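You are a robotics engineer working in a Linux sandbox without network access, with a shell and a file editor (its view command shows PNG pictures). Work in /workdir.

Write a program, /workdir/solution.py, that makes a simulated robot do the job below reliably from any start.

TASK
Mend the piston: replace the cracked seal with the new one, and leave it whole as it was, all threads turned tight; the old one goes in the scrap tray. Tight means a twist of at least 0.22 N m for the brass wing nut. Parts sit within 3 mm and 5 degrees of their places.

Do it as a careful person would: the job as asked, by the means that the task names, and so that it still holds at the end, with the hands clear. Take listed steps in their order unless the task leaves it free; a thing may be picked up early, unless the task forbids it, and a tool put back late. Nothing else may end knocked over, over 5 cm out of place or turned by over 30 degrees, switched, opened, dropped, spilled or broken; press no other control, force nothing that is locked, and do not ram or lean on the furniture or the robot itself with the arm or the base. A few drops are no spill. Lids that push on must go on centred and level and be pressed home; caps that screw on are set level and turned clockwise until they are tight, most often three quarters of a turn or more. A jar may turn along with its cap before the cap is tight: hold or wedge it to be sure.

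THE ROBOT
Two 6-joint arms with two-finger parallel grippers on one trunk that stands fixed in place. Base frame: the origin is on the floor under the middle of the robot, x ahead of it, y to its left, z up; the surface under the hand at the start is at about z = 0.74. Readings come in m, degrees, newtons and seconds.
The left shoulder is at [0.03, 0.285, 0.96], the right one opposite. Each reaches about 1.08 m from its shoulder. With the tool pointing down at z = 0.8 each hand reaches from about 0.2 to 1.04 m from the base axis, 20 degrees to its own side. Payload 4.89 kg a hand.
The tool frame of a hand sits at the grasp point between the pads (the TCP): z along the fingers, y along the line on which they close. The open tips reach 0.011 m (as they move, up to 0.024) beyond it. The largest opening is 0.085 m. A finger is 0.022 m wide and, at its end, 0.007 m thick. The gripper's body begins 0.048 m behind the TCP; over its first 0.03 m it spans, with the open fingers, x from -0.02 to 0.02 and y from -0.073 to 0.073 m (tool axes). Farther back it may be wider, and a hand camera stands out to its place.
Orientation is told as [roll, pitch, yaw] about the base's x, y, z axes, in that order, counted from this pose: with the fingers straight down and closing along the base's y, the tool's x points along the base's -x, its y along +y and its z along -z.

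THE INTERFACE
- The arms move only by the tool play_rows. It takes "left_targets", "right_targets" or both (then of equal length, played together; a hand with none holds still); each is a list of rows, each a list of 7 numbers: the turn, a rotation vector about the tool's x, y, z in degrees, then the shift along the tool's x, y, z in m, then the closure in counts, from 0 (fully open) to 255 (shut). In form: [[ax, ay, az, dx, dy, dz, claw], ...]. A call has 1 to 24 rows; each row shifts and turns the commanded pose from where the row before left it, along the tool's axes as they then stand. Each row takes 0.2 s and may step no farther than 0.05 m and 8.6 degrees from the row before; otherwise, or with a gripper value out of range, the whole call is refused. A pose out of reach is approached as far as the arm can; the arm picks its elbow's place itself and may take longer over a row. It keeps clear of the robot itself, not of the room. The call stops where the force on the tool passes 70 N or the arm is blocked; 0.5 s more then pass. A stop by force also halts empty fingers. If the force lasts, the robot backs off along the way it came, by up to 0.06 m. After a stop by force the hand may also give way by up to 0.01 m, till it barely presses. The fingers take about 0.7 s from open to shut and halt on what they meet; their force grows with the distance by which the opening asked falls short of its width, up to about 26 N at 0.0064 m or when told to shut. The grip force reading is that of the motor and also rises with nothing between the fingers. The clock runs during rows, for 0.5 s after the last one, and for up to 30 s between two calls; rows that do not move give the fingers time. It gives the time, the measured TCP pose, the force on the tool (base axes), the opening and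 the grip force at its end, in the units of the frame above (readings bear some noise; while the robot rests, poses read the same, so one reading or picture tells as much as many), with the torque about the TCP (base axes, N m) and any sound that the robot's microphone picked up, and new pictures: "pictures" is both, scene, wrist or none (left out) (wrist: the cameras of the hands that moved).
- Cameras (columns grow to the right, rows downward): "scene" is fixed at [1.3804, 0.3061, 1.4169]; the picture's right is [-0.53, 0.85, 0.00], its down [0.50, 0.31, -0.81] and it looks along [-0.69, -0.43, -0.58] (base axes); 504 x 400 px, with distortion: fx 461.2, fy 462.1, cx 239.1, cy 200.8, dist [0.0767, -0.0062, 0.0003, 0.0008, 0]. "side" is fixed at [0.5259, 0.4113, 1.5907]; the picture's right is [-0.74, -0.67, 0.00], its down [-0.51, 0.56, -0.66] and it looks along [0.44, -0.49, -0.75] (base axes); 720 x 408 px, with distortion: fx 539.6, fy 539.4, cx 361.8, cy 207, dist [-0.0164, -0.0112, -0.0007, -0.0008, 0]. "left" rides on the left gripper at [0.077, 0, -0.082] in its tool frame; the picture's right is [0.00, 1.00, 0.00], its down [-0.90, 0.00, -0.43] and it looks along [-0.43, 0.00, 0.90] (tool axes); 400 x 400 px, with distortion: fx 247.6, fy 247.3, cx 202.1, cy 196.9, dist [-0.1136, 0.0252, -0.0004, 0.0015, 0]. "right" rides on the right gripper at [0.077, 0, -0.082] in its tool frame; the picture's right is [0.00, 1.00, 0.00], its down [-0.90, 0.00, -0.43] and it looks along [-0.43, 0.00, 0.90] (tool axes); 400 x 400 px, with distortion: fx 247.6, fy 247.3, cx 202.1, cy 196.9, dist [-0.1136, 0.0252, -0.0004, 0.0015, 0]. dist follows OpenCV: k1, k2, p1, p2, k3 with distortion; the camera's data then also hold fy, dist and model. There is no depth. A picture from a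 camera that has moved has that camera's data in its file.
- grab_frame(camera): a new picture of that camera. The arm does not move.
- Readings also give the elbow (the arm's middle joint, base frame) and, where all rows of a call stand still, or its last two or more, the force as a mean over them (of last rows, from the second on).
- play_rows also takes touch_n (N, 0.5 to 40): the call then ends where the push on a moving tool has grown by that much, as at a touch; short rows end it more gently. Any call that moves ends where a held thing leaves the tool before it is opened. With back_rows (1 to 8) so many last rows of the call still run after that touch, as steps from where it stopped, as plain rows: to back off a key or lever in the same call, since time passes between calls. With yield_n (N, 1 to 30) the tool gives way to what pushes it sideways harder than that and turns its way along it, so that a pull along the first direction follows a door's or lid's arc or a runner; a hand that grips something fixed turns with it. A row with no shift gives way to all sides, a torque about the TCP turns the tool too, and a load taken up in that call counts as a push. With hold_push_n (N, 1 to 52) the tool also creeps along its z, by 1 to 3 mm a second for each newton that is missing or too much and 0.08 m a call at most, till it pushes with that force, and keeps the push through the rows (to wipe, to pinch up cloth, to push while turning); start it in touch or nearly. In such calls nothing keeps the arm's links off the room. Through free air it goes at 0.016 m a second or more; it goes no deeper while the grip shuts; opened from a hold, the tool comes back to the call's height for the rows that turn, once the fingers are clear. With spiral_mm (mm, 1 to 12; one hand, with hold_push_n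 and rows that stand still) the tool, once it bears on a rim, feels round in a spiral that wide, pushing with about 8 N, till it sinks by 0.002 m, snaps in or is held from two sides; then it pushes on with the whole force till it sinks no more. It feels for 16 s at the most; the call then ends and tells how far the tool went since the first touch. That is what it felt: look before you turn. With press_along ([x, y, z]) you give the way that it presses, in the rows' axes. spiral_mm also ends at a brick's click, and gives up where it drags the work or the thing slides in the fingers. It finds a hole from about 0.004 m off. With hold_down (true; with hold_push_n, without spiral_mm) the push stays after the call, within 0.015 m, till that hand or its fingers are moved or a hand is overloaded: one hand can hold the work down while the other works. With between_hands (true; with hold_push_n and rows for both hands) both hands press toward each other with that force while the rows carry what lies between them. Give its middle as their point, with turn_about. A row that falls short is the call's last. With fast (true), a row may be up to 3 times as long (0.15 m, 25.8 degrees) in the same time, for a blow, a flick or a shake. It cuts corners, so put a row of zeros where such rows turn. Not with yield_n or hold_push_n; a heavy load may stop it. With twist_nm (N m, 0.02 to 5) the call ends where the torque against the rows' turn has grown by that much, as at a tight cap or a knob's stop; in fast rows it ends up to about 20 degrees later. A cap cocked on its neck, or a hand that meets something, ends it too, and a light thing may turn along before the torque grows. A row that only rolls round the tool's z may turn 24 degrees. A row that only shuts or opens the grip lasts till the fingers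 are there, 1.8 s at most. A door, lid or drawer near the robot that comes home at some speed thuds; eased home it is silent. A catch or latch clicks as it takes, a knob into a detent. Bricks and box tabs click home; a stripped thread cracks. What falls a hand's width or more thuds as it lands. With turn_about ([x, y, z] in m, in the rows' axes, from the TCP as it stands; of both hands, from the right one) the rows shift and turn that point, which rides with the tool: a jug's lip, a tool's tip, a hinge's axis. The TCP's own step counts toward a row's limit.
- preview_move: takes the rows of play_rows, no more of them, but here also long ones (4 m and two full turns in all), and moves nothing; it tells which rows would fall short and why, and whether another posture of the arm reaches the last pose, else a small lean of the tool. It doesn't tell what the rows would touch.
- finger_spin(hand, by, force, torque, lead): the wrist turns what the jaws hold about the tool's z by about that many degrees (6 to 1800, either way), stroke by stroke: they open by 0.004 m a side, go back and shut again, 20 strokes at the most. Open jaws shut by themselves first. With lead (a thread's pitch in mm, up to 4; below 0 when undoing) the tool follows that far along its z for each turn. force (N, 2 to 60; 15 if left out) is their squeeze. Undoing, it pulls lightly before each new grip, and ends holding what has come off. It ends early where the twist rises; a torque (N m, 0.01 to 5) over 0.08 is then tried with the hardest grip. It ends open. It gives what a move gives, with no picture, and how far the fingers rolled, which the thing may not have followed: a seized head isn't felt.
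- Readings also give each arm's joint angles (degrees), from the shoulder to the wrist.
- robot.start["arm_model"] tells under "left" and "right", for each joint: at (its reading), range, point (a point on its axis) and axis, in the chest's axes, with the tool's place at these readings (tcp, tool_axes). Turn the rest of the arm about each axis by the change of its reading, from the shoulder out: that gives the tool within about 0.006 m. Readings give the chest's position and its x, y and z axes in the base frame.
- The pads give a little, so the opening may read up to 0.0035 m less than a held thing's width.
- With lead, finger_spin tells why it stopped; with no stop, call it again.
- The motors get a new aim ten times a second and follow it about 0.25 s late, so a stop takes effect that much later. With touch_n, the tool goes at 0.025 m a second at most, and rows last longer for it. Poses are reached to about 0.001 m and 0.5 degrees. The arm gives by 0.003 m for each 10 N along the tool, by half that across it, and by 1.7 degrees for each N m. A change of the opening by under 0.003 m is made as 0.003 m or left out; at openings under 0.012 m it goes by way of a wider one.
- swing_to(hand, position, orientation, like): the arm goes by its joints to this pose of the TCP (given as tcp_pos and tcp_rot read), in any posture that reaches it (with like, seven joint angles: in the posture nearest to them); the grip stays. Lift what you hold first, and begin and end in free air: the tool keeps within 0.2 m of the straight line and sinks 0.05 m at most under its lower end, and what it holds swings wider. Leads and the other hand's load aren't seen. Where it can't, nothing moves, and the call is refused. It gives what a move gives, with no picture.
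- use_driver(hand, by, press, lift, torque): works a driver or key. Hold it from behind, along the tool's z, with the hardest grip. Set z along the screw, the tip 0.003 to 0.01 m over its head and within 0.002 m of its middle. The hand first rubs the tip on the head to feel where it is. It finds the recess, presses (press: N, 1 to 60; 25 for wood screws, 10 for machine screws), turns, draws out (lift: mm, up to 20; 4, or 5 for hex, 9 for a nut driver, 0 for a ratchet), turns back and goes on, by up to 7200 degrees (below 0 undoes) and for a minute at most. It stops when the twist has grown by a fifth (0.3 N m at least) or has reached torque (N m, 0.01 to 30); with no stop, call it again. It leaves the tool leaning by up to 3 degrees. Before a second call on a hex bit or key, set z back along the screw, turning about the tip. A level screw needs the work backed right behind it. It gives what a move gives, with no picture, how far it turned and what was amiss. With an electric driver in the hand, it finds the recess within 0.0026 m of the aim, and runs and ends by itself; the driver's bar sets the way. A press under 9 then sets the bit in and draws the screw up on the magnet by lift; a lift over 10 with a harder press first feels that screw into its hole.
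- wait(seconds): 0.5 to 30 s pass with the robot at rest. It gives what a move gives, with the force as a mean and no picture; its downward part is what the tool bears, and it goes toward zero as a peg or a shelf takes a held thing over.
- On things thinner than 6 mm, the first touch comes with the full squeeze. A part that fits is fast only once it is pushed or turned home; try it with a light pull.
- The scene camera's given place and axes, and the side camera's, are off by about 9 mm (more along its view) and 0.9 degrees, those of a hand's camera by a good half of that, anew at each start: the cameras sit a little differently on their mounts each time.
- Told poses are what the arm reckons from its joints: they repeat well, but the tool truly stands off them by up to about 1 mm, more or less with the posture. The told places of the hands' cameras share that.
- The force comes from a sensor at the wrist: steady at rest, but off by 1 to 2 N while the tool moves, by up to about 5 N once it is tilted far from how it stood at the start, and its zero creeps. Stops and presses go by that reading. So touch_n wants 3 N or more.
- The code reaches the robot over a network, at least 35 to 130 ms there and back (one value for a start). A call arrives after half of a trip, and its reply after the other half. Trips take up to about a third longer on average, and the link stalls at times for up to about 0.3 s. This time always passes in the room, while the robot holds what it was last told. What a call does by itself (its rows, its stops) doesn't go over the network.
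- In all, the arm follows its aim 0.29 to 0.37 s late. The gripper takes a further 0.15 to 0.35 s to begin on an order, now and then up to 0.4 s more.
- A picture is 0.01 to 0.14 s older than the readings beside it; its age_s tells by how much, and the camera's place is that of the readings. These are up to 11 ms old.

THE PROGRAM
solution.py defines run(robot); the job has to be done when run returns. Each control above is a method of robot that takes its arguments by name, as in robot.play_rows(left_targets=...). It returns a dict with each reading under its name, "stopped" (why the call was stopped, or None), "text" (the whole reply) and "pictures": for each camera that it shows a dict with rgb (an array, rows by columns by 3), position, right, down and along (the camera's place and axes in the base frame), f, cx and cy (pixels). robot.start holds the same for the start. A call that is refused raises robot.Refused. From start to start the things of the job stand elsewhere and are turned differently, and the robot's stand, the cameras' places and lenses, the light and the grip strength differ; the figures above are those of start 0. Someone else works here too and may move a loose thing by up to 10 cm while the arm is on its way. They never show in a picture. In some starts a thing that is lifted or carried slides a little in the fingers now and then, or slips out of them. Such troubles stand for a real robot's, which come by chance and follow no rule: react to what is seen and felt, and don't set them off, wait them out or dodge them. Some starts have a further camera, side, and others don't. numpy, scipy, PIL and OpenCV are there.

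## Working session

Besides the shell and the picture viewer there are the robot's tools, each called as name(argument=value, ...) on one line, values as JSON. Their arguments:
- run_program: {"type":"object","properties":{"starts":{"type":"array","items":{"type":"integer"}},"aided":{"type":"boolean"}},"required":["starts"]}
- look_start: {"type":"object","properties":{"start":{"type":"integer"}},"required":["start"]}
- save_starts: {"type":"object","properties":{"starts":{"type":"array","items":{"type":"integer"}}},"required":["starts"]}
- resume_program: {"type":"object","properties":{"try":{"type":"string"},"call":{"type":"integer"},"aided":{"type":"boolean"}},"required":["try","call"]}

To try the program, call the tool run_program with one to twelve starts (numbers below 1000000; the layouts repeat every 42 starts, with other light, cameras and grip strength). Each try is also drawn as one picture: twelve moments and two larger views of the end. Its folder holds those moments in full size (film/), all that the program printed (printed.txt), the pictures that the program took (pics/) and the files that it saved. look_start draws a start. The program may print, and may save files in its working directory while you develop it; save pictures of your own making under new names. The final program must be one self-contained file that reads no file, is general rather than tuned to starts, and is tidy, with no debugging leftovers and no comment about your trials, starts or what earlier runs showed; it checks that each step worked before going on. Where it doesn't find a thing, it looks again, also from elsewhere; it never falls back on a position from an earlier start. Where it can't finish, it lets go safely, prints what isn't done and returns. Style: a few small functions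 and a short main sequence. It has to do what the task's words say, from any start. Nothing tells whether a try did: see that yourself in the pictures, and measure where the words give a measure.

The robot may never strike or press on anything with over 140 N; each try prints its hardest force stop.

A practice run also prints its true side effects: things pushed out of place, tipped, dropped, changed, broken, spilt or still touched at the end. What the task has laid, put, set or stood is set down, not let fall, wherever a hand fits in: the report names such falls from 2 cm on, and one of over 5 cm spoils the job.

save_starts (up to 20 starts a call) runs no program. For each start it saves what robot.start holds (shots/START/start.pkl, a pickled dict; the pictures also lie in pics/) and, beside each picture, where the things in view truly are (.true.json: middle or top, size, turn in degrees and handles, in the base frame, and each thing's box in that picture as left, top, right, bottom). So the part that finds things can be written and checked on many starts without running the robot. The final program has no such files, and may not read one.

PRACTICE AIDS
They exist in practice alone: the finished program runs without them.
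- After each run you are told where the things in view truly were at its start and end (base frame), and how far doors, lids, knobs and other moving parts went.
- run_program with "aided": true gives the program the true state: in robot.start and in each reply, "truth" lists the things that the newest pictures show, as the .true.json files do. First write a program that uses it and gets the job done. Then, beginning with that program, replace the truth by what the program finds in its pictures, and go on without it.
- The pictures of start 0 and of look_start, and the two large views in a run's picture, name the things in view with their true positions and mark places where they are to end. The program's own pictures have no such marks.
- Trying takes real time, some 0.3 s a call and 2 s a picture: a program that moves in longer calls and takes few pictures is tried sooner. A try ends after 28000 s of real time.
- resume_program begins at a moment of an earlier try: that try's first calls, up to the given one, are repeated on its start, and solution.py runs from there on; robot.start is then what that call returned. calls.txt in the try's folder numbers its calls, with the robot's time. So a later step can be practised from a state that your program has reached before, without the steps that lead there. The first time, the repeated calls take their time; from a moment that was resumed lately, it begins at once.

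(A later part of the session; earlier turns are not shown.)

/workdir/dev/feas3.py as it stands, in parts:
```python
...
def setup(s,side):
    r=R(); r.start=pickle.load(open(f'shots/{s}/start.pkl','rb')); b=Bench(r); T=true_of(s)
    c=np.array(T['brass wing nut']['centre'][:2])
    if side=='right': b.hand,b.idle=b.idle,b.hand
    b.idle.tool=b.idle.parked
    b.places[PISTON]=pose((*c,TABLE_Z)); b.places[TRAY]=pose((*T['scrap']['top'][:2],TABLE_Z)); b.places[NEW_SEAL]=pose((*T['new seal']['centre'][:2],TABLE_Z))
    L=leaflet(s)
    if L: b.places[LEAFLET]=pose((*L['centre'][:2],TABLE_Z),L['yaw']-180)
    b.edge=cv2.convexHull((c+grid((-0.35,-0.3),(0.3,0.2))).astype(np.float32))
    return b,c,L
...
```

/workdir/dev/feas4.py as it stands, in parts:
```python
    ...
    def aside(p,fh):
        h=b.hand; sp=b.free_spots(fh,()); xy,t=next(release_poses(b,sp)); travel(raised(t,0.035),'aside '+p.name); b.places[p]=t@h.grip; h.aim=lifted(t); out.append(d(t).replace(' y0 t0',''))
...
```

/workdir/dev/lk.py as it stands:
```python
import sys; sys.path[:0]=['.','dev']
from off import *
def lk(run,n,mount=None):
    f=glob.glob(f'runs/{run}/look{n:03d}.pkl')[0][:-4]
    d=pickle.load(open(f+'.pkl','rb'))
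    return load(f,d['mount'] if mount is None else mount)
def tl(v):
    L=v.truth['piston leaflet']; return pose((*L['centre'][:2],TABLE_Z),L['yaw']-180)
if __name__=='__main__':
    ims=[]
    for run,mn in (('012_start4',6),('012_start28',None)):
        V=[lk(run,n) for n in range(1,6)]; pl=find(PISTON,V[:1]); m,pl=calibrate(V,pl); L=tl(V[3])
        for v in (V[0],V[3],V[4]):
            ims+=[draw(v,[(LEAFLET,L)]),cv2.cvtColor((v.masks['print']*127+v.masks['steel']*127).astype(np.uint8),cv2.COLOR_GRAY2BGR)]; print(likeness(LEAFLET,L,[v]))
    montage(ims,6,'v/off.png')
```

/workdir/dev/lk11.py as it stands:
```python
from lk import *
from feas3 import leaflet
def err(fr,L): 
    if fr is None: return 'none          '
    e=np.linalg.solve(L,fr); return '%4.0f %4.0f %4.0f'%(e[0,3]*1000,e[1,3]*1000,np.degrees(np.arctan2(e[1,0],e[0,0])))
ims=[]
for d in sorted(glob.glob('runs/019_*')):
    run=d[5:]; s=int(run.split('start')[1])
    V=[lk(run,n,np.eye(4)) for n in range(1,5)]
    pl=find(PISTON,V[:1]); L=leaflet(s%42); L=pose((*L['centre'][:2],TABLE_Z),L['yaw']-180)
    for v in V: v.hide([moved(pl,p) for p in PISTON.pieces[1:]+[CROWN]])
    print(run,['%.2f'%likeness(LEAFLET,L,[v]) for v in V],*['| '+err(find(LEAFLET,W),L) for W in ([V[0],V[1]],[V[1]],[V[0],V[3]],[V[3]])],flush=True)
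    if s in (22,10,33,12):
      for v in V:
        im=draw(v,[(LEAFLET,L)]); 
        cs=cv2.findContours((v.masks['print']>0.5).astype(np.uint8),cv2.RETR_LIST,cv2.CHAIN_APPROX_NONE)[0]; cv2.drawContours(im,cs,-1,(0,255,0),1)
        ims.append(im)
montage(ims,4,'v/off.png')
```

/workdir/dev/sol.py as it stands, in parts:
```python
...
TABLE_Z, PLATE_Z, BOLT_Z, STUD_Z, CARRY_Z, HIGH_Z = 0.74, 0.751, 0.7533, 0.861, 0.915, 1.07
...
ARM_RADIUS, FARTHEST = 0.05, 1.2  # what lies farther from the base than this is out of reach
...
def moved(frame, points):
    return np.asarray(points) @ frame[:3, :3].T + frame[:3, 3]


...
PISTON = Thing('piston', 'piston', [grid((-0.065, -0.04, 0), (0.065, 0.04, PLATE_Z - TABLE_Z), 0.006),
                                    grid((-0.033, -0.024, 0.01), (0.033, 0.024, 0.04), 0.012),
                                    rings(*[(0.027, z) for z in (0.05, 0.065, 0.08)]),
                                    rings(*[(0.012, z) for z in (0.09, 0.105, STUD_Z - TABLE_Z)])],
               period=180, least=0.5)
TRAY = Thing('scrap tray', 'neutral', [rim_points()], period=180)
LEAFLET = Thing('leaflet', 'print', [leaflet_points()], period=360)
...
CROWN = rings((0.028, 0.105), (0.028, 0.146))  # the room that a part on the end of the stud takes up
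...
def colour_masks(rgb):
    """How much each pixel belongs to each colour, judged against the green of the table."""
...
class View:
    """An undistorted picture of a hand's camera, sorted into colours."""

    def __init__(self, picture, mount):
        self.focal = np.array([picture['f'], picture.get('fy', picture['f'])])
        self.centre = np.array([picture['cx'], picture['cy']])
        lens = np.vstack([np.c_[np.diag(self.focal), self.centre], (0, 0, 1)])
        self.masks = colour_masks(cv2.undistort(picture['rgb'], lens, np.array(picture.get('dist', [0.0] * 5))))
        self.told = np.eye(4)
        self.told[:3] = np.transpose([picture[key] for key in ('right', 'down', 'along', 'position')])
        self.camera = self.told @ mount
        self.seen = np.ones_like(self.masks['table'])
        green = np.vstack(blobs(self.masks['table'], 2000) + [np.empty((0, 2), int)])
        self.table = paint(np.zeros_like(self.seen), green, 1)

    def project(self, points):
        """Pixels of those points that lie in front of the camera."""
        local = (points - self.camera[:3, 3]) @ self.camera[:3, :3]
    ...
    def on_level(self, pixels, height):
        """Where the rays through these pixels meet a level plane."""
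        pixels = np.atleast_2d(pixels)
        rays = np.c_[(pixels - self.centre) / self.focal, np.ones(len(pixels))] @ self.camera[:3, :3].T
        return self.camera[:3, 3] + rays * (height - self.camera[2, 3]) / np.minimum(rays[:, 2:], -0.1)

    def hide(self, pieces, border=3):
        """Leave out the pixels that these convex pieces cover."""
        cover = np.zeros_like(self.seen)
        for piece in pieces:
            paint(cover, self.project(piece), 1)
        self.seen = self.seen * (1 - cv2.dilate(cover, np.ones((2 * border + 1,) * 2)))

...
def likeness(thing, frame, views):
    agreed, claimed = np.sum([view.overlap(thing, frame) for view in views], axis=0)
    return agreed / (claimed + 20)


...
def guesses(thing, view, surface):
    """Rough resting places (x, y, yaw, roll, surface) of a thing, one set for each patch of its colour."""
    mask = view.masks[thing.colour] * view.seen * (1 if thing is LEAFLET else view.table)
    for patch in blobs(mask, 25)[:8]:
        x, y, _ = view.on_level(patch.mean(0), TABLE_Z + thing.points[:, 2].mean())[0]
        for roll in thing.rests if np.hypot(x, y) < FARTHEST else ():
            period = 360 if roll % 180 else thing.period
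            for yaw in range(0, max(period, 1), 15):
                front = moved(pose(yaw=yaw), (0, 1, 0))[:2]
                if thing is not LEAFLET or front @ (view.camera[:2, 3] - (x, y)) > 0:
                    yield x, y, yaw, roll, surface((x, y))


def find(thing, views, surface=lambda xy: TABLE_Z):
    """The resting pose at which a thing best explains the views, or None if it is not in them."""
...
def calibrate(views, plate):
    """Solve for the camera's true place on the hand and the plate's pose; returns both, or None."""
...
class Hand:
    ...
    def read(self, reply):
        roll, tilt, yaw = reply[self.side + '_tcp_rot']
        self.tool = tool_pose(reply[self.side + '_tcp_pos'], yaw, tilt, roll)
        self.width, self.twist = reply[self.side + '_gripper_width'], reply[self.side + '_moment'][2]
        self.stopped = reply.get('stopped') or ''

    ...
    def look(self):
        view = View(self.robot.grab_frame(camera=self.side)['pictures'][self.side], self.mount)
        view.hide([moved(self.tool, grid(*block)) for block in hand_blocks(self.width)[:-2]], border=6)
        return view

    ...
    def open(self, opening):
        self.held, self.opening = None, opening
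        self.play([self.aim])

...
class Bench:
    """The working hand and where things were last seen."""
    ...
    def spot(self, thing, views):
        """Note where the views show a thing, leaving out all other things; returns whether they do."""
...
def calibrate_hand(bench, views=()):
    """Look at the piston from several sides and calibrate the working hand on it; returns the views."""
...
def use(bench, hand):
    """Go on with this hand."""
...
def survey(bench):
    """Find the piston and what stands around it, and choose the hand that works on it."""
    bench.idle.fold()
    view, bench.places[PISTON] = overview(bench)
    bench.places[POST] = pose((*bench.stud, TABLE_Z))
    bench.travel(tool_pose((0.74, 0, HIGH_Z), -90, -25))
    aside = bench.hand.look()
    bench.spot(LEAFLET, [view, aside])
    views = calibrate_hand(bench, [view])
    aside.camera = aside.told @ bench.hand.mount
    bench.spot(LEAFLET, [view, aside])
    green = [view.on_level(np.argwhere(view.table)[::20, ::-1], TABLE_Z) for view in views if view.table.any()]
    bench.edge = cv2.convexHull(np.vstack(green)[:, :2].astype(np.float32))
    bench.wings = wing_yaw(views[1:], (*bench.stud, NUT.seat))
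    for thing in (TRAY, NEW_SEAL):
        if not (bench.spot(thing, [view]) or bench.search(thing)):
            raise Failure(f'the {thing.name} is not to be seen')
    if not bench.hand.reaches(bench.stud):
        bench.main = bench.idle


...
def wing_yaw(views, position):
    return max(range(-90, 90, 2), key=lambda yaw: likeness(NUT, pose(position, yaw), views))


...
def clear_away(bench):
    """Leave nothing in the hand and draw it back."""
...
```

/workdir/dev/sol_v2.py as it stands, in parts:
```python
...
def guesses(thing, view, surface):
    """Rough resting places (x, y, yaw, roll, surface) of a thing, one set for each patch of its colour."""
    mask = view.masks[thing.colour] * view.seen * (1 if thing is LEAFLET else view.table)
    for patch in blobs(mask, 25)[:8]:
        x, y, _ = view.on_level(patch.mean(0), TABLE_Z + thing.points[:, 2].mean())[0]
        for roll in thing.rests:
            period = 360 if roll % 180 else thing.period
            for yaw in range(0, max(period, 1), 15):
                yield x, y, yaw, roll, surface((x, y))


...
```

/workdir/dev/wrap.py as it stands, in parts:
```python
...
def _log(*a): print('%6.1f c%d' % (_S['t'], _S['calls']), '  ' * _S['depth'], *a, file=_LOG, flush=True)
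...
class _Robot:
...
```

View /workdir/v/off.png

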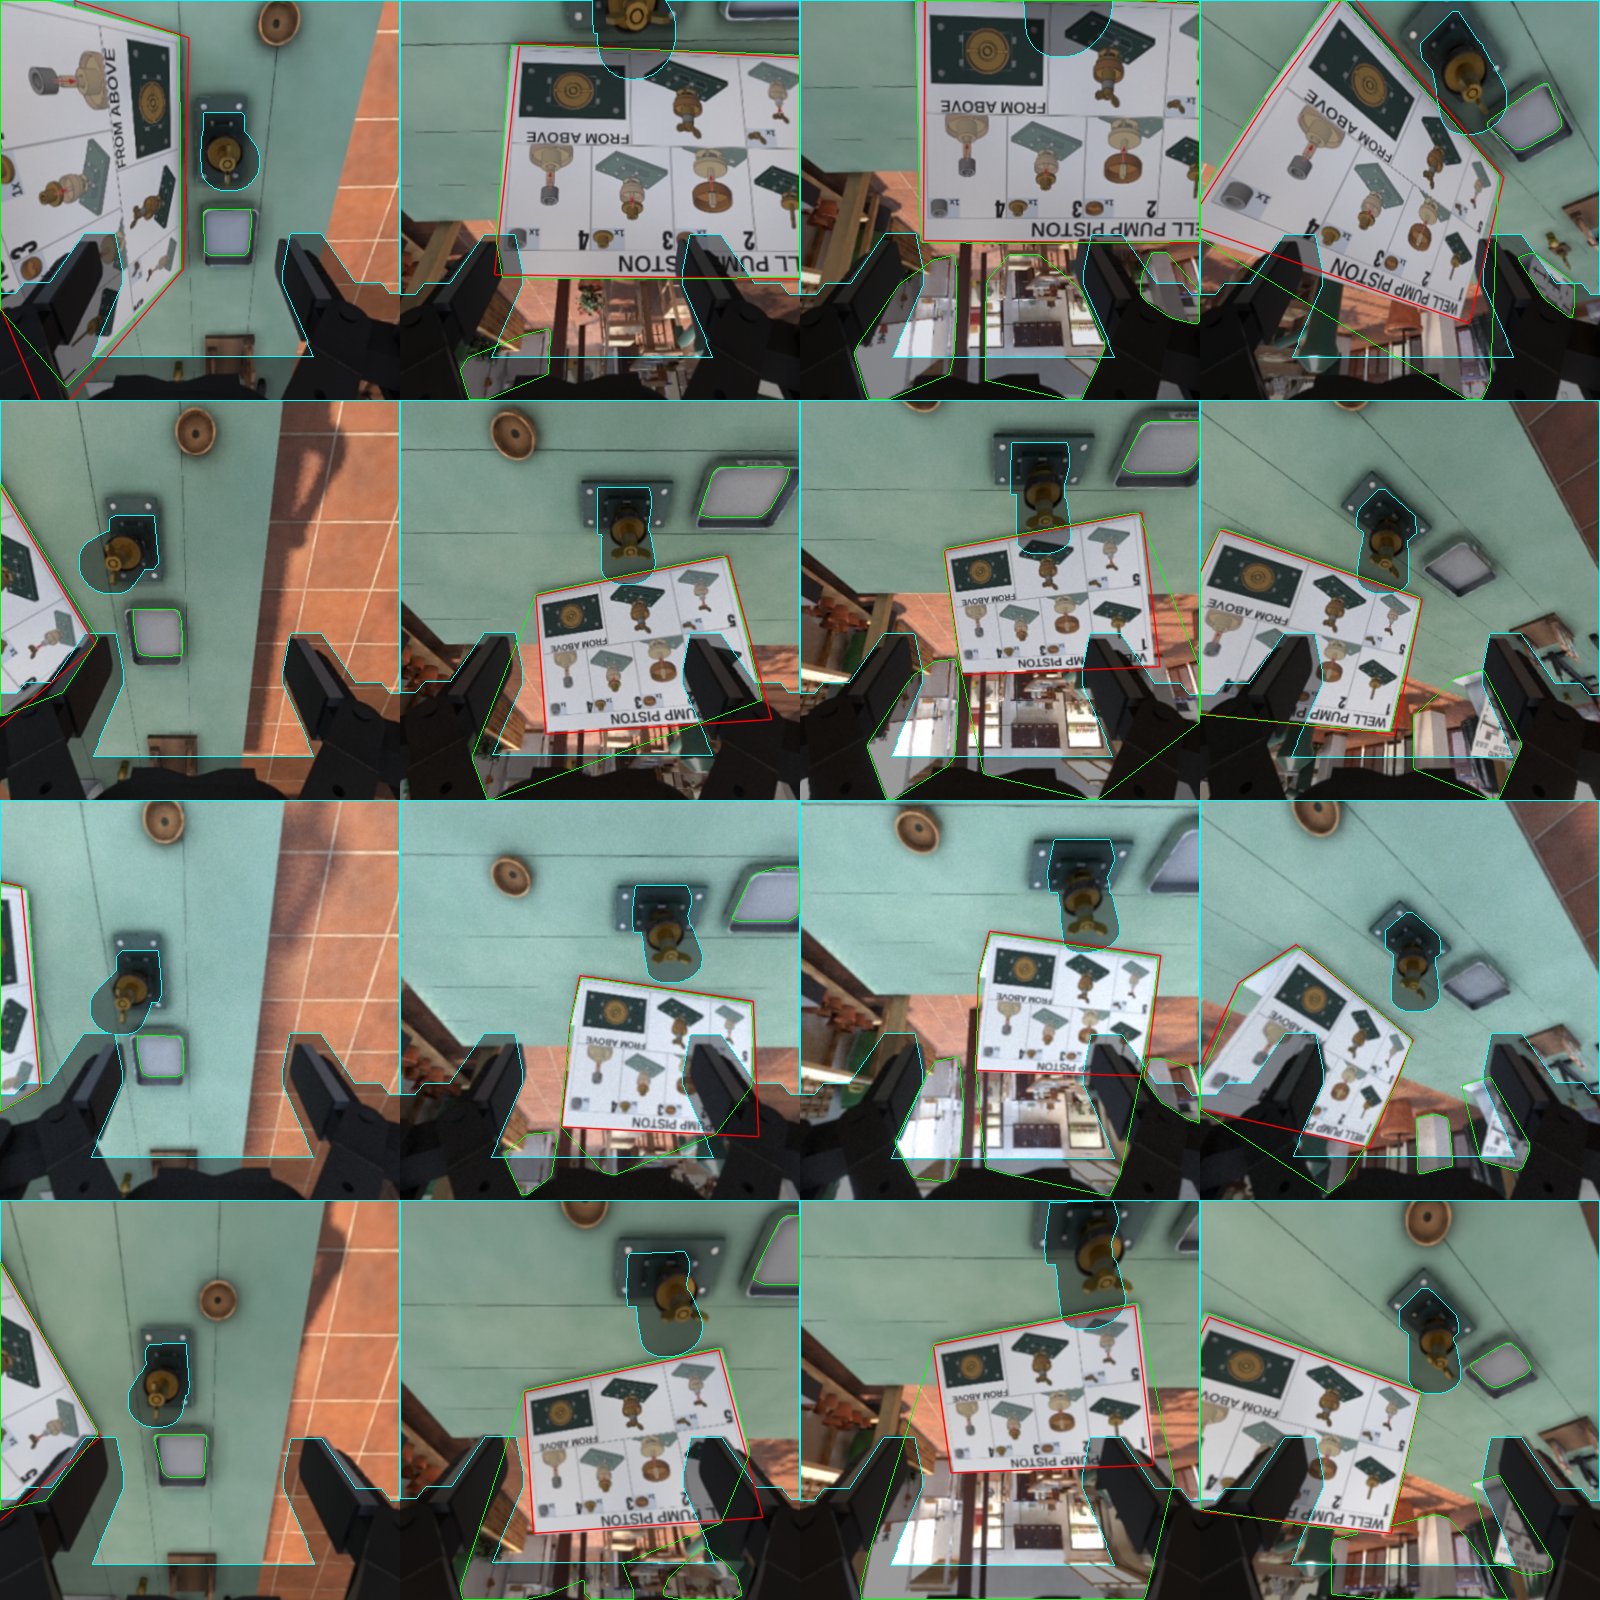

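```bash
cd /workdir && python3 - <<'E'
s=open('dev/sol.py').read()
def rep(a,b,n=1):
    global s
    assert s.count(a)==n,(a,s.count(a)); s=s.replace(a,b)
rep("""        lens = np.vstack([np.c_[np.diag(self.focal), self.centre], (0, 0, 1)])
        self.masks = colour_masks(cv2.undistort(picture['rgb'], lens, np.array(picture.get('dist', [0.0] * 5))))
        self.told = np.eye(4)
        self.told[:3] = np.transpose([picture[key] for key in ('right', 'down', 'along', 'position')])
        self.camera = self.told @ mount
        self.seen = np.ones_like(self.masks['table'])
""","""        self.told = np.eye(4)
        self.told[:3] = np.transpose([picture[key] for key in ('right', 'down', 'along', 'position')])
        self.camera = self.told @ mount
        lens = np.vstack([np.c_[np.diag(self.focal), self.centre], (0, 0, 1)])
        rgb = cv2.undistort(picture['rgb'], lens, np.array(picture.get('dist', [0.0] * 5)))
        x, y, _ = self.on_level(np.argwhere(rgb[..., 0] >= 0)[:, ::-1], TABLE_Z).T
        self.seen = (np.hypot(x, y) < FARTHEST).reshape(rgb.shape[:2]).astype(np.float32)
        self.masks = colour_masks(rgb * self.seen[..., None])
""")
rep("for roll in thing.rests if np.hypot(x, y) < FARTHEST else ():","for roll in thing.rests:")
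rep('''"""An undistorted picture of a hand's camera, sorted into colours."""''','''"""An undistorted picture of a hand's camera, sorted into colours, without the room beyond the robot's reach."""''')
open('dev/sol.py','w').write(s)
E
python3 dev/lk11.py
cat > dev/lk12.py <<'E'
from lk import *
def err(fr,L): 
    if fr is None: return 'none'
    e=np.linalg.solve(L,fr); return '%4.0f %4.0f %4.1f'%(e[0,3]*1000,e[1,3]*1000,np.degrees(np.arctan2(e[1,0],e[0,0])))
D=sorted(glob.glob('runs/01[346]_*'))
for d in D[int(sys.argv[1])::2]:
    run=d[5:]
    V=[lk(run,n,np.eye(4)) for n in range(1,6)]
    pl0=find(PISTON,V[:1]); m,pl=calibrate(V,pl0)
    T=[x for x in V if 'piston leaflet' in x.truth]
    L=tl(T[0]) if T else np.eye(4); sc=likeness(PISTON,pl0,V[:1])
    for v in V: v.hide([moved(pl,p) for p in PISTON.pieces[1:]+[CROWN]])
    fr=find(LEAFLET,V[:1]); tr=find(TRAY,V[:1])
    print(run,'piston %.2f'%sc,np.round((pl0-pl)[:2,3]*1000),'| 1',err(fr,L),fr is not None and '%.2f true %.2f'%(likeness(LEAFLET,fr,V[:1]),likeness(LEAFLET,L,V[:1])),'tray',tr is not None and np.round((tr[:2,3]-pl[:2,3]-(0.18,0.02))*1000),flush=True)
E
(timeout 500 python3 dev/lk12.py 0 > /tmp/a0.txt &  timeout 500 python3 dev/lk12.py 1 > /tmp/a1.txt; wait); cat /tmp/a0.txt /tmp/a1.txt | sort
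```

```text
019_start10 ['0.93', '0.97', '0.97', '0.89'] |   -8   -6    1 |   -7    1    1 |   -6   -9    1 |   -7   -7    1
019_start12 ['0.77', '0.97', '0.97', '0.97'] |   -2    7    1 |   -3    3    1 |    0    7    1 |   -0    5   -0
019_start17 ['0.94', '0.92', '0.88', '0.87'] |    4   -5   -4 |    5  -20   -1 |  -83 -101   97 |   11  -14   -1
019_start22 ['0.88', '0.98', '0.96', '0.94'] |    0    7   -1 |    1   -5   -1 |    6    7   -1 |    9    1   -0
019_start28 ['0.93', '0.94', '0.96', '0.95'] |   -3   -5    0 |   -5   -5    1 |    2   -6   -0 |    1   -6    0
019_start33 ['0.84', '0.96', '0.96', '0.96'] |    5    4   -1 |    4    8   -0 |   -1    5   -1 |   -4   10    0
019_start35 ['0.89', '0.96', '0.96', '0.97'] |   -0   -3   -1 |   -1    5   -1 |  -11   -6   -0 |  -10    1   -0
019_start5 ['0.93', '0.97', '0.98', '0.96'] |   -1   -1   -1 |    0   -2   -1 |   -2   -1   -1 |   -1   -1   -1
019_start63 ['0.97', '0.98', '0.98', '0.96'] |   -2   -1    0 |   -6   -0    0 |   -3   -3    0 |   -4   -3    0
019_start65 ['0.89', '0.99', '1.00', '0.91'] |   -1   -0    0 |   -0    1   -0 |   -5   -0   -0 |   -5    1   -0
019_start66 ['0.98', '0.99', '0.98', '0.99'] |   -0    0   -0 |    0   -1   -0 |    1    0   -1 |    1   -0   -0
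019_start9 ['0.74', '0.96', '0.95', '0.98'] |   -4   -4    1 |   -1   10    1 |   -4   -1   -0 |   -8    6    1
013_start0 piston 0.81 [-5.  2.] | 1    1   -1  0.5 0.97 true 0.97 tray [-1.  1.]
013_start1 piston 0.79 [-6.  6.] | 1   -3   -1 -0.5 1.00 true 0.99 tray [-1. -0.]
013_start13 piston 0.72 [-15.   6.] | 1    1   -1  0.3 0.83 true 0.83 tray [-3.  2.]
013_start2 piston 0.75 [-9.  4.] | 1   -2    1  0.2 0.97 true 0.97 tray [-2. -2.]
013_start26 piston 0.71 [-14.  -3.] | 1    1    1  0.8 0.95 true 0.94 tray [-3.  2.]
013_start28 piston 0.80 [-4. -1.] | 1    1   -3  0.2 0.97 true 0.96 tray [-2.  1.]
013_start3 piston 0.75 [-2.  6.] | 1   -3   -2 -0.7 0.99 true 0.98 tray [-1. -1.]
013_start32 piston 0.75 [-7.  3.] | 1    1   -2  0.4 0.81 true 0.80 tray [-2.  1.]
013_start40 piston 0.80 [-10.  -2.] | 1   -1   -0 -0.3 0.95 true 0.95 tray [-2. -1.]
013_start7 piston 0.72 [-12.  -2.] | 1   10   -0  0.3 0.84 true 0.83 tray [-3.  1.]
014_start0 piston 0.80 [-5.  1.] | 1    0   -0  0.2 0.97 true 0.97 tray [-1.  1.]
014_start12 piston 0.81 [-7.  4.] | 1  134  -29 -21.8 0.83 true 0.80 tray [-3.  1.]
014_start17 piston 0.74 [6. 6.] | 1   -2   -4 -0.2 0.99 true 0.98 tray [-1.  0.]
014_start18 piston 0.69 [-14.  -2.] | 1   37    5  1.2 0.86 true 0.77 tray [-2.  0.]
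014_start22 piston 0.80 [-2.  6.] | 1   -1   -2 -0.7 0.99 true 0.97 tray [-0.  1.]
014_start26 piston 0.71 [-13.  -5.] | 1    1    1  0.8 0.95 true 0.94 tray [-3.  2.]
014_start28 piston 0.80 [-4. -1.] | 1   -0   -3 -0.1 0.97 true 0.96 tray [-1.  0.]
014_start33 piston 0.79 [-13.   3.] | 1  117   -0  0.1 0.88 true 0.83 tray [-2.  1.]
014_start40 piston 0.81 [-10.  -1.] | 1   -1    0  0.1 0.95 true 0.95 tray [-2. -1.]
014_start7 piston 0.72 [-13.  -2.] | 1   10   -0  0.6 0.84 true 0.83 tray [-3.  1.]
014_start8 piston 0.71 [-4. -8.] | 1   -3   -8 -2.9 0.93 true 0.92 tray [-2.  1.]
014_start9 piston 0.76 [-11.   2.] | 1    2   -1  0.1 0.78 true 0.77 tray [-2.  1.]
016_start52 piston 0.70 [-13.  -3.] | 1    0    0  0.3 0.96 true 0.96 tray [-1. -2.]
016_start56 piston 0.79 [-10.  -2.] | 1   -0   -0  0.0 0.96 true 0.96 tray [-1. -1.]
016_start57 piston 0.80 [-3.  3.] | 1    1   -1  0.4 0.96 true 0.96 tray [-2.  1.]
016_start58 piston 0.79 [-1.  5.] | 1   -0    0 -0.3 0.88 true 0.88 tray [-1.  0.]
016_start61 piston 0.77 [-9.  5.] | 1    1    2  0.9 0.99 true 0.99 tray [-2.  2.]
016_start62 piston 0.76 [-4.  6.] | 1   -2    8 -178.0 0.97 true 0.96 tray [-1. -0.]
016_start63 piston 0.77 [-9. -5.] | 1   -3    0 -0.5 0.99 true 0.97 tray [-1. -2.]
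016_start65 piston 0.80 [-10.   4.] | 1    1   -1  0.2 0.89 true 0.89 tray [-2.  1.]
016_start66 piston 0.82 [-10.   2.] | 1   -0   -1 -0.3 0.99 true 0.99 tray [-2.  0.]
016_start67 piston 0.78 [ 5. -3.] | 1   70    0 -0.0 0.92 true 0.91 tray [-2. -2.]
016_start69 piston 0.76 [-11.   5.] | 1   14   -0 -0.7 0.97 true 0.97 tray [-2. -2.]
016_start71 piston 0.80 [-11.  -5.] | 1    1   -2  0.1 0.99 true 0.98 tray [-2. -2.]
```

```bash
cd /workdir && python3 - <<'E'
s=open('dev/sol.py').read()
def rep(a,b,n=1):
    global s
    assert s.count(a)==n,(a,s.count(a)); s=s.replace(a,b)
rep("""    aside = bench.hand.look()
    bench.spot(LEAFLET, [view, aside])
    views = calibrate_hand(bench, [view])
    aside.camera = aside.told @ bench.hand.mount
    bench.spot(LEAFLET, [view, aside])
""","""    high = [view, bench.hand.look()]
    bench.spot(LEAFLET, high)
    views = calibrate_hand(bench, high)
    bench.spot(LEAFLET, high)
""")
rep("wing_yaw(views[1:],","wing_yaw(views[2:],")
open('dev/sol.py','w').write(s)
E
cat > dev/e12.py <<'E'

def run(robot):
    bench = Bench(_Robot(robot))
    survey(bench)
    _log('LEAF', *bench.places[LEAFLET][:2, 3], np.degrees(np.arctan2(bench.places[LEAFLET][1, 0], bench.places[LEAFLET][0, 0])))
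    use(bench, bench.idle)
    clear_away(bench)
E
cat dev/sol.py dev/wrap.py dev/e12.py > solution.py
sed -i "s/    L=leaflet(s)$/    b.places[POST]=pose((*c,TABLE_Z)); L=leaflet(s)/" dev/feas3.py; grep -n POST dev/feas3.py
(timeout 570 python3 dev/feas4.py $(seq 0 2 41) > /tmp/f0.txt 2>&1 & timeout 570 python3 dev/feas4.py $(seq 1 2 41) > /tmp/f1.txt 2>&1; wait); cat /tmp/f0.txt /tmp/f1.txt | sort -n
```

```text
19:    b.places[POST]=pose((*c,TABLE_Z)); L=leaflet(s)
0  SWAP (0.00 0.12) (-0.21 -0.06) (-0.09 0.09) grip -30 t-30) tray (0.14 0.02 y-30 t-30) new seal y0 t-10 o79 16.1s
1  (-0.15 0.03) (0.00 0.12) (-0.09 0.12) grip  y0 t-25) tray (0.17 0.02 y-30 t-25) 6.2s
2  (0.00 0.12) (-0.15 -0.12) (-0.12 0.09) grip  y0 t-10) tray (0.15 0.02 y-15 t-10) 6.3s
3  SWAP (-0.15 0.03) (-0.03 0.12) (-0.18 -0.06) !tray:5/46(reach 5) !view:2/37(reach 2) grip y-60 t30) tray (0.16 0.02 y180 t30) new seal y45 t10 o79 18.6s
4  (-0.03 -0.12) (-0.15 0.00) (-0.15 -0.09) grip  y0 t-20) tray (0.17 0.02 y-15 t-20) new seal y15 t0 o79 5.6s
5  (-0.15 0.00) (-0.06 0.12) (-0.15 0.09) grip  y0 t-20) tray (0.17 0.02 y-15 t-20) 4.3s
6  (-0.15 0.03) (0.00 0.12) (-0.18 -0.06) grip  y0 t-20) tray (0.17 0.02 y-15 t-20) 6.2s
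7  (-0.12 0.03) (0.00 0.12) (-0.09 0.12) grip  y0 t-30) tray (0.16 0.03 y-45 t-30) 5.6s
8  (-0.15 0.03) (-0.21 -0.06) (0.06 0.12) grip  y0 t-30) tray (0.16 0.03 y-45 t-30) 5.1s
9  SWAP (-0.15 0.03) (0.03 0.12) (-0.24 0.09) grip  y0 t-10) tray (0.18 0.02 y0 t-10) 5.5s
10  (-0.12 0.00) (0.00 0.12) (-0.21 -0.03) grip  y0 t-10) tray (0.15 0.02 y-15 t-10) 5.7s
11  (-0.15 0.00) (-0.12 -0.09) (0.03 0.12) grip  y0 t-25) tray (0.17 0.02 y-30 t-25) 6.1s
12  (-0.15 -0.03) (-0.12 -0.12) (0.00 0.12) grip  y0 t-30) tray (0.16 0.03 y-45 t-30) 5.3s
13  (-0.15 -0.06) (0.00 0.12) (-0.09 0.12) grip  y0 t-25) tray (0.17 0.02 y-30 t-25) 4.8s
14  (-0.15 0.00) (-0.09 -0.12) (0.00 -0.12) grip  y0 t-10) tray (0.15 0.02 y-15 t-10) 6.7s
15  (-0.12 0.00) (0.00 0.12) (-0.21 0.00) grip  y0 t-25) tray (0.17 0.02 y-30 t-25) 5.9s
16  (-0.15 0.00) (-0.12 -0.09) (0.06 0.12) grip  y0 t-25) tray (0.17 0.02 y-30 t-25) 5.1s
17  SWAP (-0.15 -0.09) (0.00 0.12) (-0.09 0.12) grip  y0 t-30) tray (0.17 0.02 y-15 t-30) 7.2s
18  SWAP (-0.15 0.00) (0.00 0.12) (-0.21 0.06) grip  y0 t-30) tray (0.17 0.02 y-15 t-30) 7.7s
19  (-0.18 -0.06) (-0.12 0.00) (0.00 0.12) grip  y0 t-25) tray (0.17 0.02 y-30 t-25) 5.8s
20  (-0.15 -0.12) (0.00 0.12) (-0.09 0.12) grip  y0 t-25) tray (0.17 0.02 y-30 t-25) 5.2s
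21  (-0.15 0.03) (0.00 0.12) (-0.09 0.12) grip  y0 t-10) tray (0.15 0.02 y-15 t-10) 4.8s
22  SWAP (-0.15 -0.03) (0.09 -0.09) (0.00 0.12) grip  y0 t-25) tray (0.17 0.02 y15 t-25) 8.3s
23  (-0.15 0.00) (-0.12 -0.09) (-0.15 0.09) grip  y0 t-25) tray (0.17 0.02 y-30 t-25) 6.2s
24  (-0.12 -0.06) (0.00 0.12) (-0.09 0.12) grip  y0 t-20) tray (0.17 0.02 y-15 t-20) 4.6s
25  (-0.15 0.00) (-0.18 -0.09) (0.00 0.12) grip  y0 t-10) tray (0.15 0.02 y-15 t-10) 5.1s
26  (-0.15 0.03) (0.00 0.12) (-0.09 0.12) grip  y0 t-25) tray (0.17 0.02 y-30 t-25) 5.6s
27  (-0.15 0.00) (-0.12 -0.09) (0.00 0.12) grip  y0 t-10) tray (0.15 0.02 y-15 t-10) 5.4s
28  SWAP (-0.15 0.06) (-0.03 0.12) (-0.24 -0.12) (-0.24 0.09) SWAP grip 9 y0 t35) tray (0.14 0.02 y-180 t35) SWAP 19.4s
29  (0.00 -0.12) (-0.15 -0.03) (-0.12 -0.12) grip  y0 t-10) tray (0.15 0.02 y-15 t-10) 5.0s
30  (-0.15 0.00) (0.00 0.12) (-0.21 0.06) grip  y0 t-10) tray (0.15 0.02 y-15 t-10) 5.5s
31  (-0.15 0.00) (-0.12 -0.09) (-0.06 -0.12) grip  y0 t-20) tray (0.17 0.02 y-15 t-20) new seal y30 t0 o79 6.5s
32  (-0.15 0.00) (-0.09 -0.09) (0.00 0.12) grip  y0 t-30) tray (0.16 0.03 y-45 t-30) SWAP (-0.12 0.09 y0 t10) SWAP 10.0s
33  SWAP (-0.06 -0.12) (-0.15 -0.03) (-0.18 -0.12) !tray:5/46(reach 5) !view:2/37(reach 2) grip y-60 t30) tray (0.16 0.02 y180 t30) 14.4s
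34  (-0.15 0.00) (0.03 0.12) (-0.18 0.09) grip  y0 t-25) tray (0.17 0.02 y-30 t-25) 5.9s
35  (-0.03 -0.12) (-0.15 -0.12) (0.00 0.12) grip  y0 t-10) tray (0.15 0.02 y-15 t-10) 6.6s
36  (-0.12 -0.09) (0.00 0.12) (-0.09 0.12) grip  y0 t-25) tray (0.17 0.02 y-30 t-25) 5.0s
37  (-0.15 0.00) (-0.12 -0.09) (0.03 0.12) grip  y0 t-25) tray (0.17 0.02 y-30 t-25) 5.2s
38  (-0.12 0.00) (0.00 0.12) (-0.12 0.09) grip  y0 t-10) tray (0.15 0.02 y-15 t-10) 5.4s
39  (-0.12 -0.06) (0.00 0.12) (-0.09 0.12) grip  y0 t-30) tray (0.16 0.03 y-45 t-30) 6.1s
40  (-0.06 -0.12) (-0.15 0.00) (-0.18 -0.09) grip  y0 t-10) tray (0.15 0.02 y-15 t-10) new seal y0 t-10 o80 6.3s
41  (-0.15 -0.06) (0.00 0.12) (-0.09 -0.12) grip  y0 t-25) tray (0.17 0.02 y-30 t-25) 5.1s
```

```bash
cd /workdir && cp dev/sol.py dev/sol_v5.py && cat dev/sol.py dev/wrap.py > solution.py
```

```text
(no output)
```

run_program(starts=[63,66,67,22,101,87,117,96,94,89,112,116], aided=true)

```text
start 63: the program ran to its end; ended at 666 s after 334 calls; force stops 0; side effects: none; picture: runs/020_start63/film.png
truly, at the start (base frame, m): new seal middle [0.68, -0.034, 0.749], turned 72.0 degrees; brass follower middle [0.78, 0.04, 0.82], turned 180.0 degrees; steel spacer middle [0.78, 0.04, 0.842], turned 180.0 degrees; brass wing nut middle [0.78, 0.04, 0.862], turned 180.0 degrees; cracked seal middle [0.78, 0.04, 0.811], turned 180.0 degrees; scrap top [0.96, 0.06, 0.744], turned 180.0 degrees; piston leaflet middle [0.863, -0.225, 0.873], turned -178.0 degrees
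truly, at the end (base frame, m): new seal middle [0.78, 0.04, 0.811], turned 72.0 degrees; brass follower middle [0.781, 0.039, 0.82], turned 172.0 degrees; steel spacer middle [0.781, 0.04, 0.842], turned 180.0 degrees; brass wing nut middle [0.78, 0.04, 0.862], turned 168.0 degrees; cracked seal middle [0.932, 0.06, 0.753], turned 165.0 degrees; scrap top [0.96, 0.06, 0.744], turned 180.0 degrees
The piston is mended.

start 66: the program ran to its end; ended at 586 s after 316 calls; force stops 0; side effects: none; picture: runs/020_start66/film.png
truly, at the start (base frame, m): new seal middle [0.618, 0.003, 0.749], turned 76.0 degrees; brass follower middle [0.78, -0.01, 0.82], turned 180.0 degrees; steel spacer middle [0.78, -0.01, 0.842], turned 180.0 degrees; brass wing nut middle [0.78, -0.01, 0.862], turned 180.0 degrees; cracked seal middle [0.78, -0.01, 0.811], turned 180.0 degrees; scrap top [0.96, 0.01, 0.744], turned 180.0 degrees; piston leaflet middle [0.802, -0.246, 0.873], turned 175.0 degrees
truly, at the end (base frame, m): new seal middle [0.78, -0.01, 0.811], turned 76.0 degrees; brass follower middle [0.78, -0.01, 0.82], turned 156.0 degrees; steel spacer middle [0.78, -0.011, 0.842], turned -14.0 degrees; brass wing nut middle [0.78, -0.01, 0.862], turned 167.0 degrees; cracked seal middle [0.959, 0.01, 0.753], turned 171.0 degrees; scrap top [0.96, 0.01, 0.744], turned 180.0 degrees
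The piston is mended.

start 67: the program ran to its end; ended at 603 s after 330 calls; force stops 0; side effects: none; picture: runs/020_start67/film.png
truly, at the start (base frame, m): new seal middle [0.725, -0.065, 0.749], turned -56.0 degrees; brass follower middle [0.78, 0.04, 0.82], turned -180.0 degrees; steel spacer middle [0.78, 0.04, 0.842], turned -180.0 degrees; brass wing nut middle [0.78, 0.04, 0.862], turned -180.0 degrees; cracked seal middle [0.78, 0.04, 0.811], turned 180.0 degrees; scrap top [0.96, 0.06, 0.744], turned 180.0 degrees; piston leaflet middle [0.749, -0.258, 0.873], turned -174.0 degrees
truly, at the end (base frame, m): new seal middle [0.78, 0.04, 0.811], turned -57.0 degrees; brass follower middle [0.78, 0.04, 0.82], turned 177.0 degrees; steel spacer middle [0.78, 0.04, 0.842], turned 180.0 degrees; brass wing nut middle [0.78, 0.04, 0.862], turned 169.0 degrees; cracked seal middle [0.931, 0.06, 0.753], turned -172.0 degrees; scrap top [0.96, 0.06, 0.744], turned -180.0 degrees
The piston is mended.

start 22: the program ran to its end; ended at 659 s after 346 calls; force stops 0; side effects: none; picture: runs/020_start22/film.png
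truly, at the start (base frame, m): new seal middle [0.605, -0.055, 0.749], turned -75.0 degrees; brass follower middle [0.83, -0.11, 0.82], turned -180.0 degrees; steel spacer middle [0.83, -0.11, 0.842], turned -180.0 degrees; brass wing nut middle [0.83, -0.11, 0.862], turned -180.0 degrees; cracked seal middle [0.83, -0.11, 0.811], turned 180.0 degrees; scrap top [1.01, -0.09, 0.744], turned 180.0 degrees
truly, at the end (base frame, m): new seal middle [0.83, -0.109, 0.811], turned -74.0 degrees; brass follower middle [0.829, -0.11, 0.82], turned -180.0 degrees; steel spacer middle [0.83, -0.111, 0.842], turned 171.0 degrees; brass wing nut middle [0.83, -0.11, 0.862], turned 169.0 degrees; cracked seal middle [1.009, -0.09, 0.753], turned -165.0 degrees; scrap top [1.01, -0.09, 0.744], turned -180.0 degrees
The piston is mended.

start 101: the program ran to its end; ended at 708 s after 402 calls; force stops 0; side effects: none; picture: runs/020_start101/film.png
truly, at the start (base frame, m): new seal middle [0.678, -0.077, 0.749], turned 121.0 degrees; brass follower middle [0.83, -0.11, 0.82], turned 180.0 degrees; steel spacer middle [0.83, -0.11, 0.842], turned 180.0 degrees; brass wing nut middle [0.83, -0.11, 0.862], turned 180.0 degrees; cracked seal middle [0.83, -0.11, 0.811], turned 180.0 degrees; scrap top [1.01, -0.09, 0.744], turned 180.0 degrees
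truly, at the end (base frame, m): new seal middle [0.83, -0.111, 0.811], turned 122.0 degrees; brass follower middle [0.83, -0.111, 0.82], turned 168.0 degrees; steel spacer middle [0.83, -0.111, 0.842], turned 178.0 degrees; brass wing nut middle [0.83, -0.11, 0.862], turned 165.0 degrees; cracked seal middle [1.01, -0.091, 0.753], turned 165.0 degrees; scrap top [1.01, -0.09, 0.744], turned 180.0 degrees
The piston is mended.

start 87: the program ran to its end; ended at 658 s after 332 calls; force stops 0; side effects: none; picture: runs/020_start87/film.png
truly, at the start (base frame, m): new seal middle [0.748, -0.13, 0.749], turned 2.0 degrees; brass follower middle [0.83, -0.06, 0.82], turned 180.0 degrees; steel spacer middle [0.83, -0.06, 0.842], turned 180.0 degrees; brass wing nut middle [0.83, -0.06, 0.862], turned 180.0 degrees; cracked seal middle [0.83, -0.06, 0.811], turned 180.0 degrees; scrap top [1.01, -0.04, 0.744], turned 180.0 degrees; piston leaflet middle [0.878, -0.349, 0.873], turned 160.0 degrees
truly, at the end (base frame, m): new seal middle [0.831, -0.061, 0.811], turned 7.0 degrees; brass follower middle [0.83, -0.061, 0.82], turned 177.0 degrees; steel spacer middle [0.83, -0.06, 0.842], turned 179.0 degrees; brass wing nut middle [0.83, -0.06, 0.862], turned 173.0 degrees; cracked seal middle [0.996, -0.04, 0.753], turned 60.0 degrees; scrap top [1.01, -0.04, 0.744], turned 180.0 degrees
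The piston is mended.

start 117: the program ran to its end; ended at 385 s after 198 calls; force stops 0; side effects: none; picture: runs/020_start117/film.png
truly, at the start (base frame, m): new seal middle [0.718, 0.021, 0.749], turned 165.0 degrees; brass follower middle [0.83, -0.06, 0.82], turned 180.0 degrees; steel spacer middle [0.83, -0.06, 0.842], turned 180.0 degrees; brass wing nut middle [0.83, -0.06, 0.862], turned 180.0 degrees; cracked seal middle [0.83, -0.06, 0.811], turned 180.0 degrees; scrap top [1.01, -0.04, 0.744], turned 180.0 degrees; piston leaflet middle [0.79, -0.357, 0.873], turned -163.0 degrees
truly, at the end (base frame, m): new seal middle [0.83, -0.06, 0.811], turned 165.0 degrees; brass follower middle [0.768, -0.181, 0.757], turned -178.0 degrees; steel spacer middle [0.679, -0.089, 0.748], turned -178.0 degrees; brass wing nut middle [0.745, -0.18, 0.752], turned -71.0 degrees; cracked seal middle [1.009, -0.039, 0.753], turned 90.0 degrees; scrap top [1.01, -0.04, 0.744], turned 180.0 degrees
Stopped: the follower is not to be seen. Not done: refit the follower, refit the spacer, refit the wing nut

start 96: the program ran to its end; ended at 625 s after 310 calls; force stops 0; side effects: none; picture: runs/020_start96/film.png
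truly, at the start (base frame, m): new seal middle [0.627, -0.009, 0.749], turned -118.0 degrees; brass follower middle [0.78, -0.11, 0.82], turned 180.0 degrees; steel spacer middle [0.78, -0.11, 0.842], turned 180.0 degrees; brass wing nut middle [0.78, -0.11, 0.862], turned 180.0 degrees; cracked seal middle [0.78, -0.11, 0.811], turned 180.0 degrees; scrap top [0.96, -0.09, 0.744], turned 180.0 degrees; piston leaflet middle [0.813, -0.372, 0.873], turned -163.0 degrees
truly, at the end (base frame, m): new seal middle [0.78, -0.11, 0.811], turned -113.0 degrees; brass follower middle [0.78, -0.11, 0.82], turned 179.0 degrees; steel spacer middle [0.779, -0.11, 0.842], turned 174.0 degrees; brass wing nut middle [0.78, -0.11, 0.862], turned 167.0 degrees; cracked seal middle [0.946, -0.09, 0.753], turned 135.0 degrees; scrap top [0.96, -0.09, 0.744], turned 180.0 degrees
The piston is mended.

start 94: the program ran to its end; ended at 577 s after 316 calls; force stops 0; side effects: none; picture: runs/020_start94/film.png
truly, at the start (base frame, m): new seal middle [0.617, 0.114, 0.749], turned -70.0 degrees; brass follower middle [0.78, 0.04, 0.82], turned 180.0 degrees; steel spacer middle [0.78, 0.04, 0.842], turned 180.0 degrees; brass wing nut middle [0.78, 0.04, 0.862], turned 180.0 degrees; cracked seal middle [0.78, 0.04, 0.811], turned 180.0 degrees; scrap top [0.96, 0.06, 0.744], turned 180.0 degrees
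truly, at the end (base frame, m): new seal middle [0.78, 0.04, 0.811], turned -71.0 degrees; brass follower middle [0.78, 0.039, 0.82], turned 180.0 degrees; steel spacer middle [0.78, 0.039, 0.842], turned 178.0 degrees; brass wing nut middle [0.78, 0.04, 0.862], turned 169.0 degrees; cracked seal middle [0.932, 0.061, 0.753], turned 165.0 degrees; scrap top [0.96, 0.06, 0.744], turned 180.0 degrees
The piston is mended.

start 89: the program ran to its end; ended at 588 s after 318 calls; force stops 0; side effects: none; picture: runs/020_start89/film.png
truly, at the start (base frame, m): new seal middle [0.839, 0.095, 0.749], turned 172.0 degrees; brass follower middle [0.78, -0.01, 0.82], turned -180.0 degrees; steel spacer middle [0.78, -0.01, 0.842], turned -180.0 degrees; brass wing nut middle [0.78, -0.01, 0.862], turned -180.0 degrees; cracked seal middle [0.78, -0.01, 0.811], turned 180.0 degrees; scrap top [0.96, 0.01, 0.744], turned 180.0 degrees; piston leaflet middle [0.67, -0.191, 0.873], turned -173.0 degrees
truly, at the end (base frame, m): new seal middle [0.78, -0.01, 0.811], turned 172.0 degrees; brass follower middle [0.78, -0.01, 0.82], turned -176.0 degrees; steel spacer middle [0.78, -0.009, 0.842], turned -180.0 degrees; brass wing nut middle [0.78, -0.01, 0.862], turned -13.0 degrees; cracked seal middle [0.959, 0.01, 0.753], turned 165.0 degrees; scrap top [0.96, 0.01, 0.744], turned -180.0 degrees
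The piston is mended.

start 112: the program ran to its end; ended at 679 s after 354 calls; force stops 0; side effects: none; picture: runs/020_start112/film.png
truly, at the start (base frame, m): new seal middle [0.594, -0.076, 0.749], turned -18.0 degrees; brass follower middle [0.83, -0.06, 0.82], turned 180.0 degrees; steel spacer middle [0.83, -0.06, 0.842], turned 180.0 degrees; brass wing nut middle [0.83, -0.06, 0.862], turned 180.0 degrees; cracked seal middle [0.83, -0.06, 0.811], turned 180.0 degrees; scrap top [1.01, -0.04, 0.744], turned 180.0 degrees
truly, at the end (base frame, m): new seal middle [0.83, -0.059, 0.811], turned -18.0 degrees; brass follower middle [0.83, -0.059, 0.82], turned 178.0 degrees; steel spacer middle [0.83, -0.06, 0.842], turned 175.0 degrees; brass wing nut middle [0.83, -0.06, 0.862], turned 169.0 degrees; cracked seal middle [0.996, -0.04, 0.753], turned -45.0 degrees; scrap top [1.01, -0.04, 0.744], turned 180.0 degrees
The piston is mended.

start 116: the program ran to its end; ended at 715 s after 350 calls; force stops 0; side effects: none; picture: runs/020_start116/film.png
truly, at the start (base frame, m): new seal middle [0.838, -0.197, 0.749], turned 88.0 degrees; brass follower middle [0.78, -0.11, 0.82], turned 180.0 degrees; steel spacer middle [0.78, -0.11, 0.842], turned 180.0 degrees; brass wing nut middle [0.78, -0.11, 0.862], turned 180.0 degrees; cracked seal middle [0.78, -0.11, 0.811], turned 180.0 degrees; scrap top [0.96, -0.09, 0.744], turned 180.0 degrees; piston leaflet middle [0.77, -0.357, 0.873], turned -180.0 degrees
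truly, at the end (base frame, m): new seal middle [0.78, -0.11, 0.811], turned -10.0 degrees; brass follower middle [0.78, -0.111, 0.82], turned 180.0 degrees; steel spacer middle [0.78, -0.11, 0.842], turned 171.0 degrees; brass wing nut middle [0.78, -0.11, 0.862], turned 171.0 degrees; cracked seal middle [0.945, -0.09, 0.753], turned 135.0 degrees; scrap top [0.96, -0.09, 0.744], turned 180.0 degrees
The piston is mended.
```

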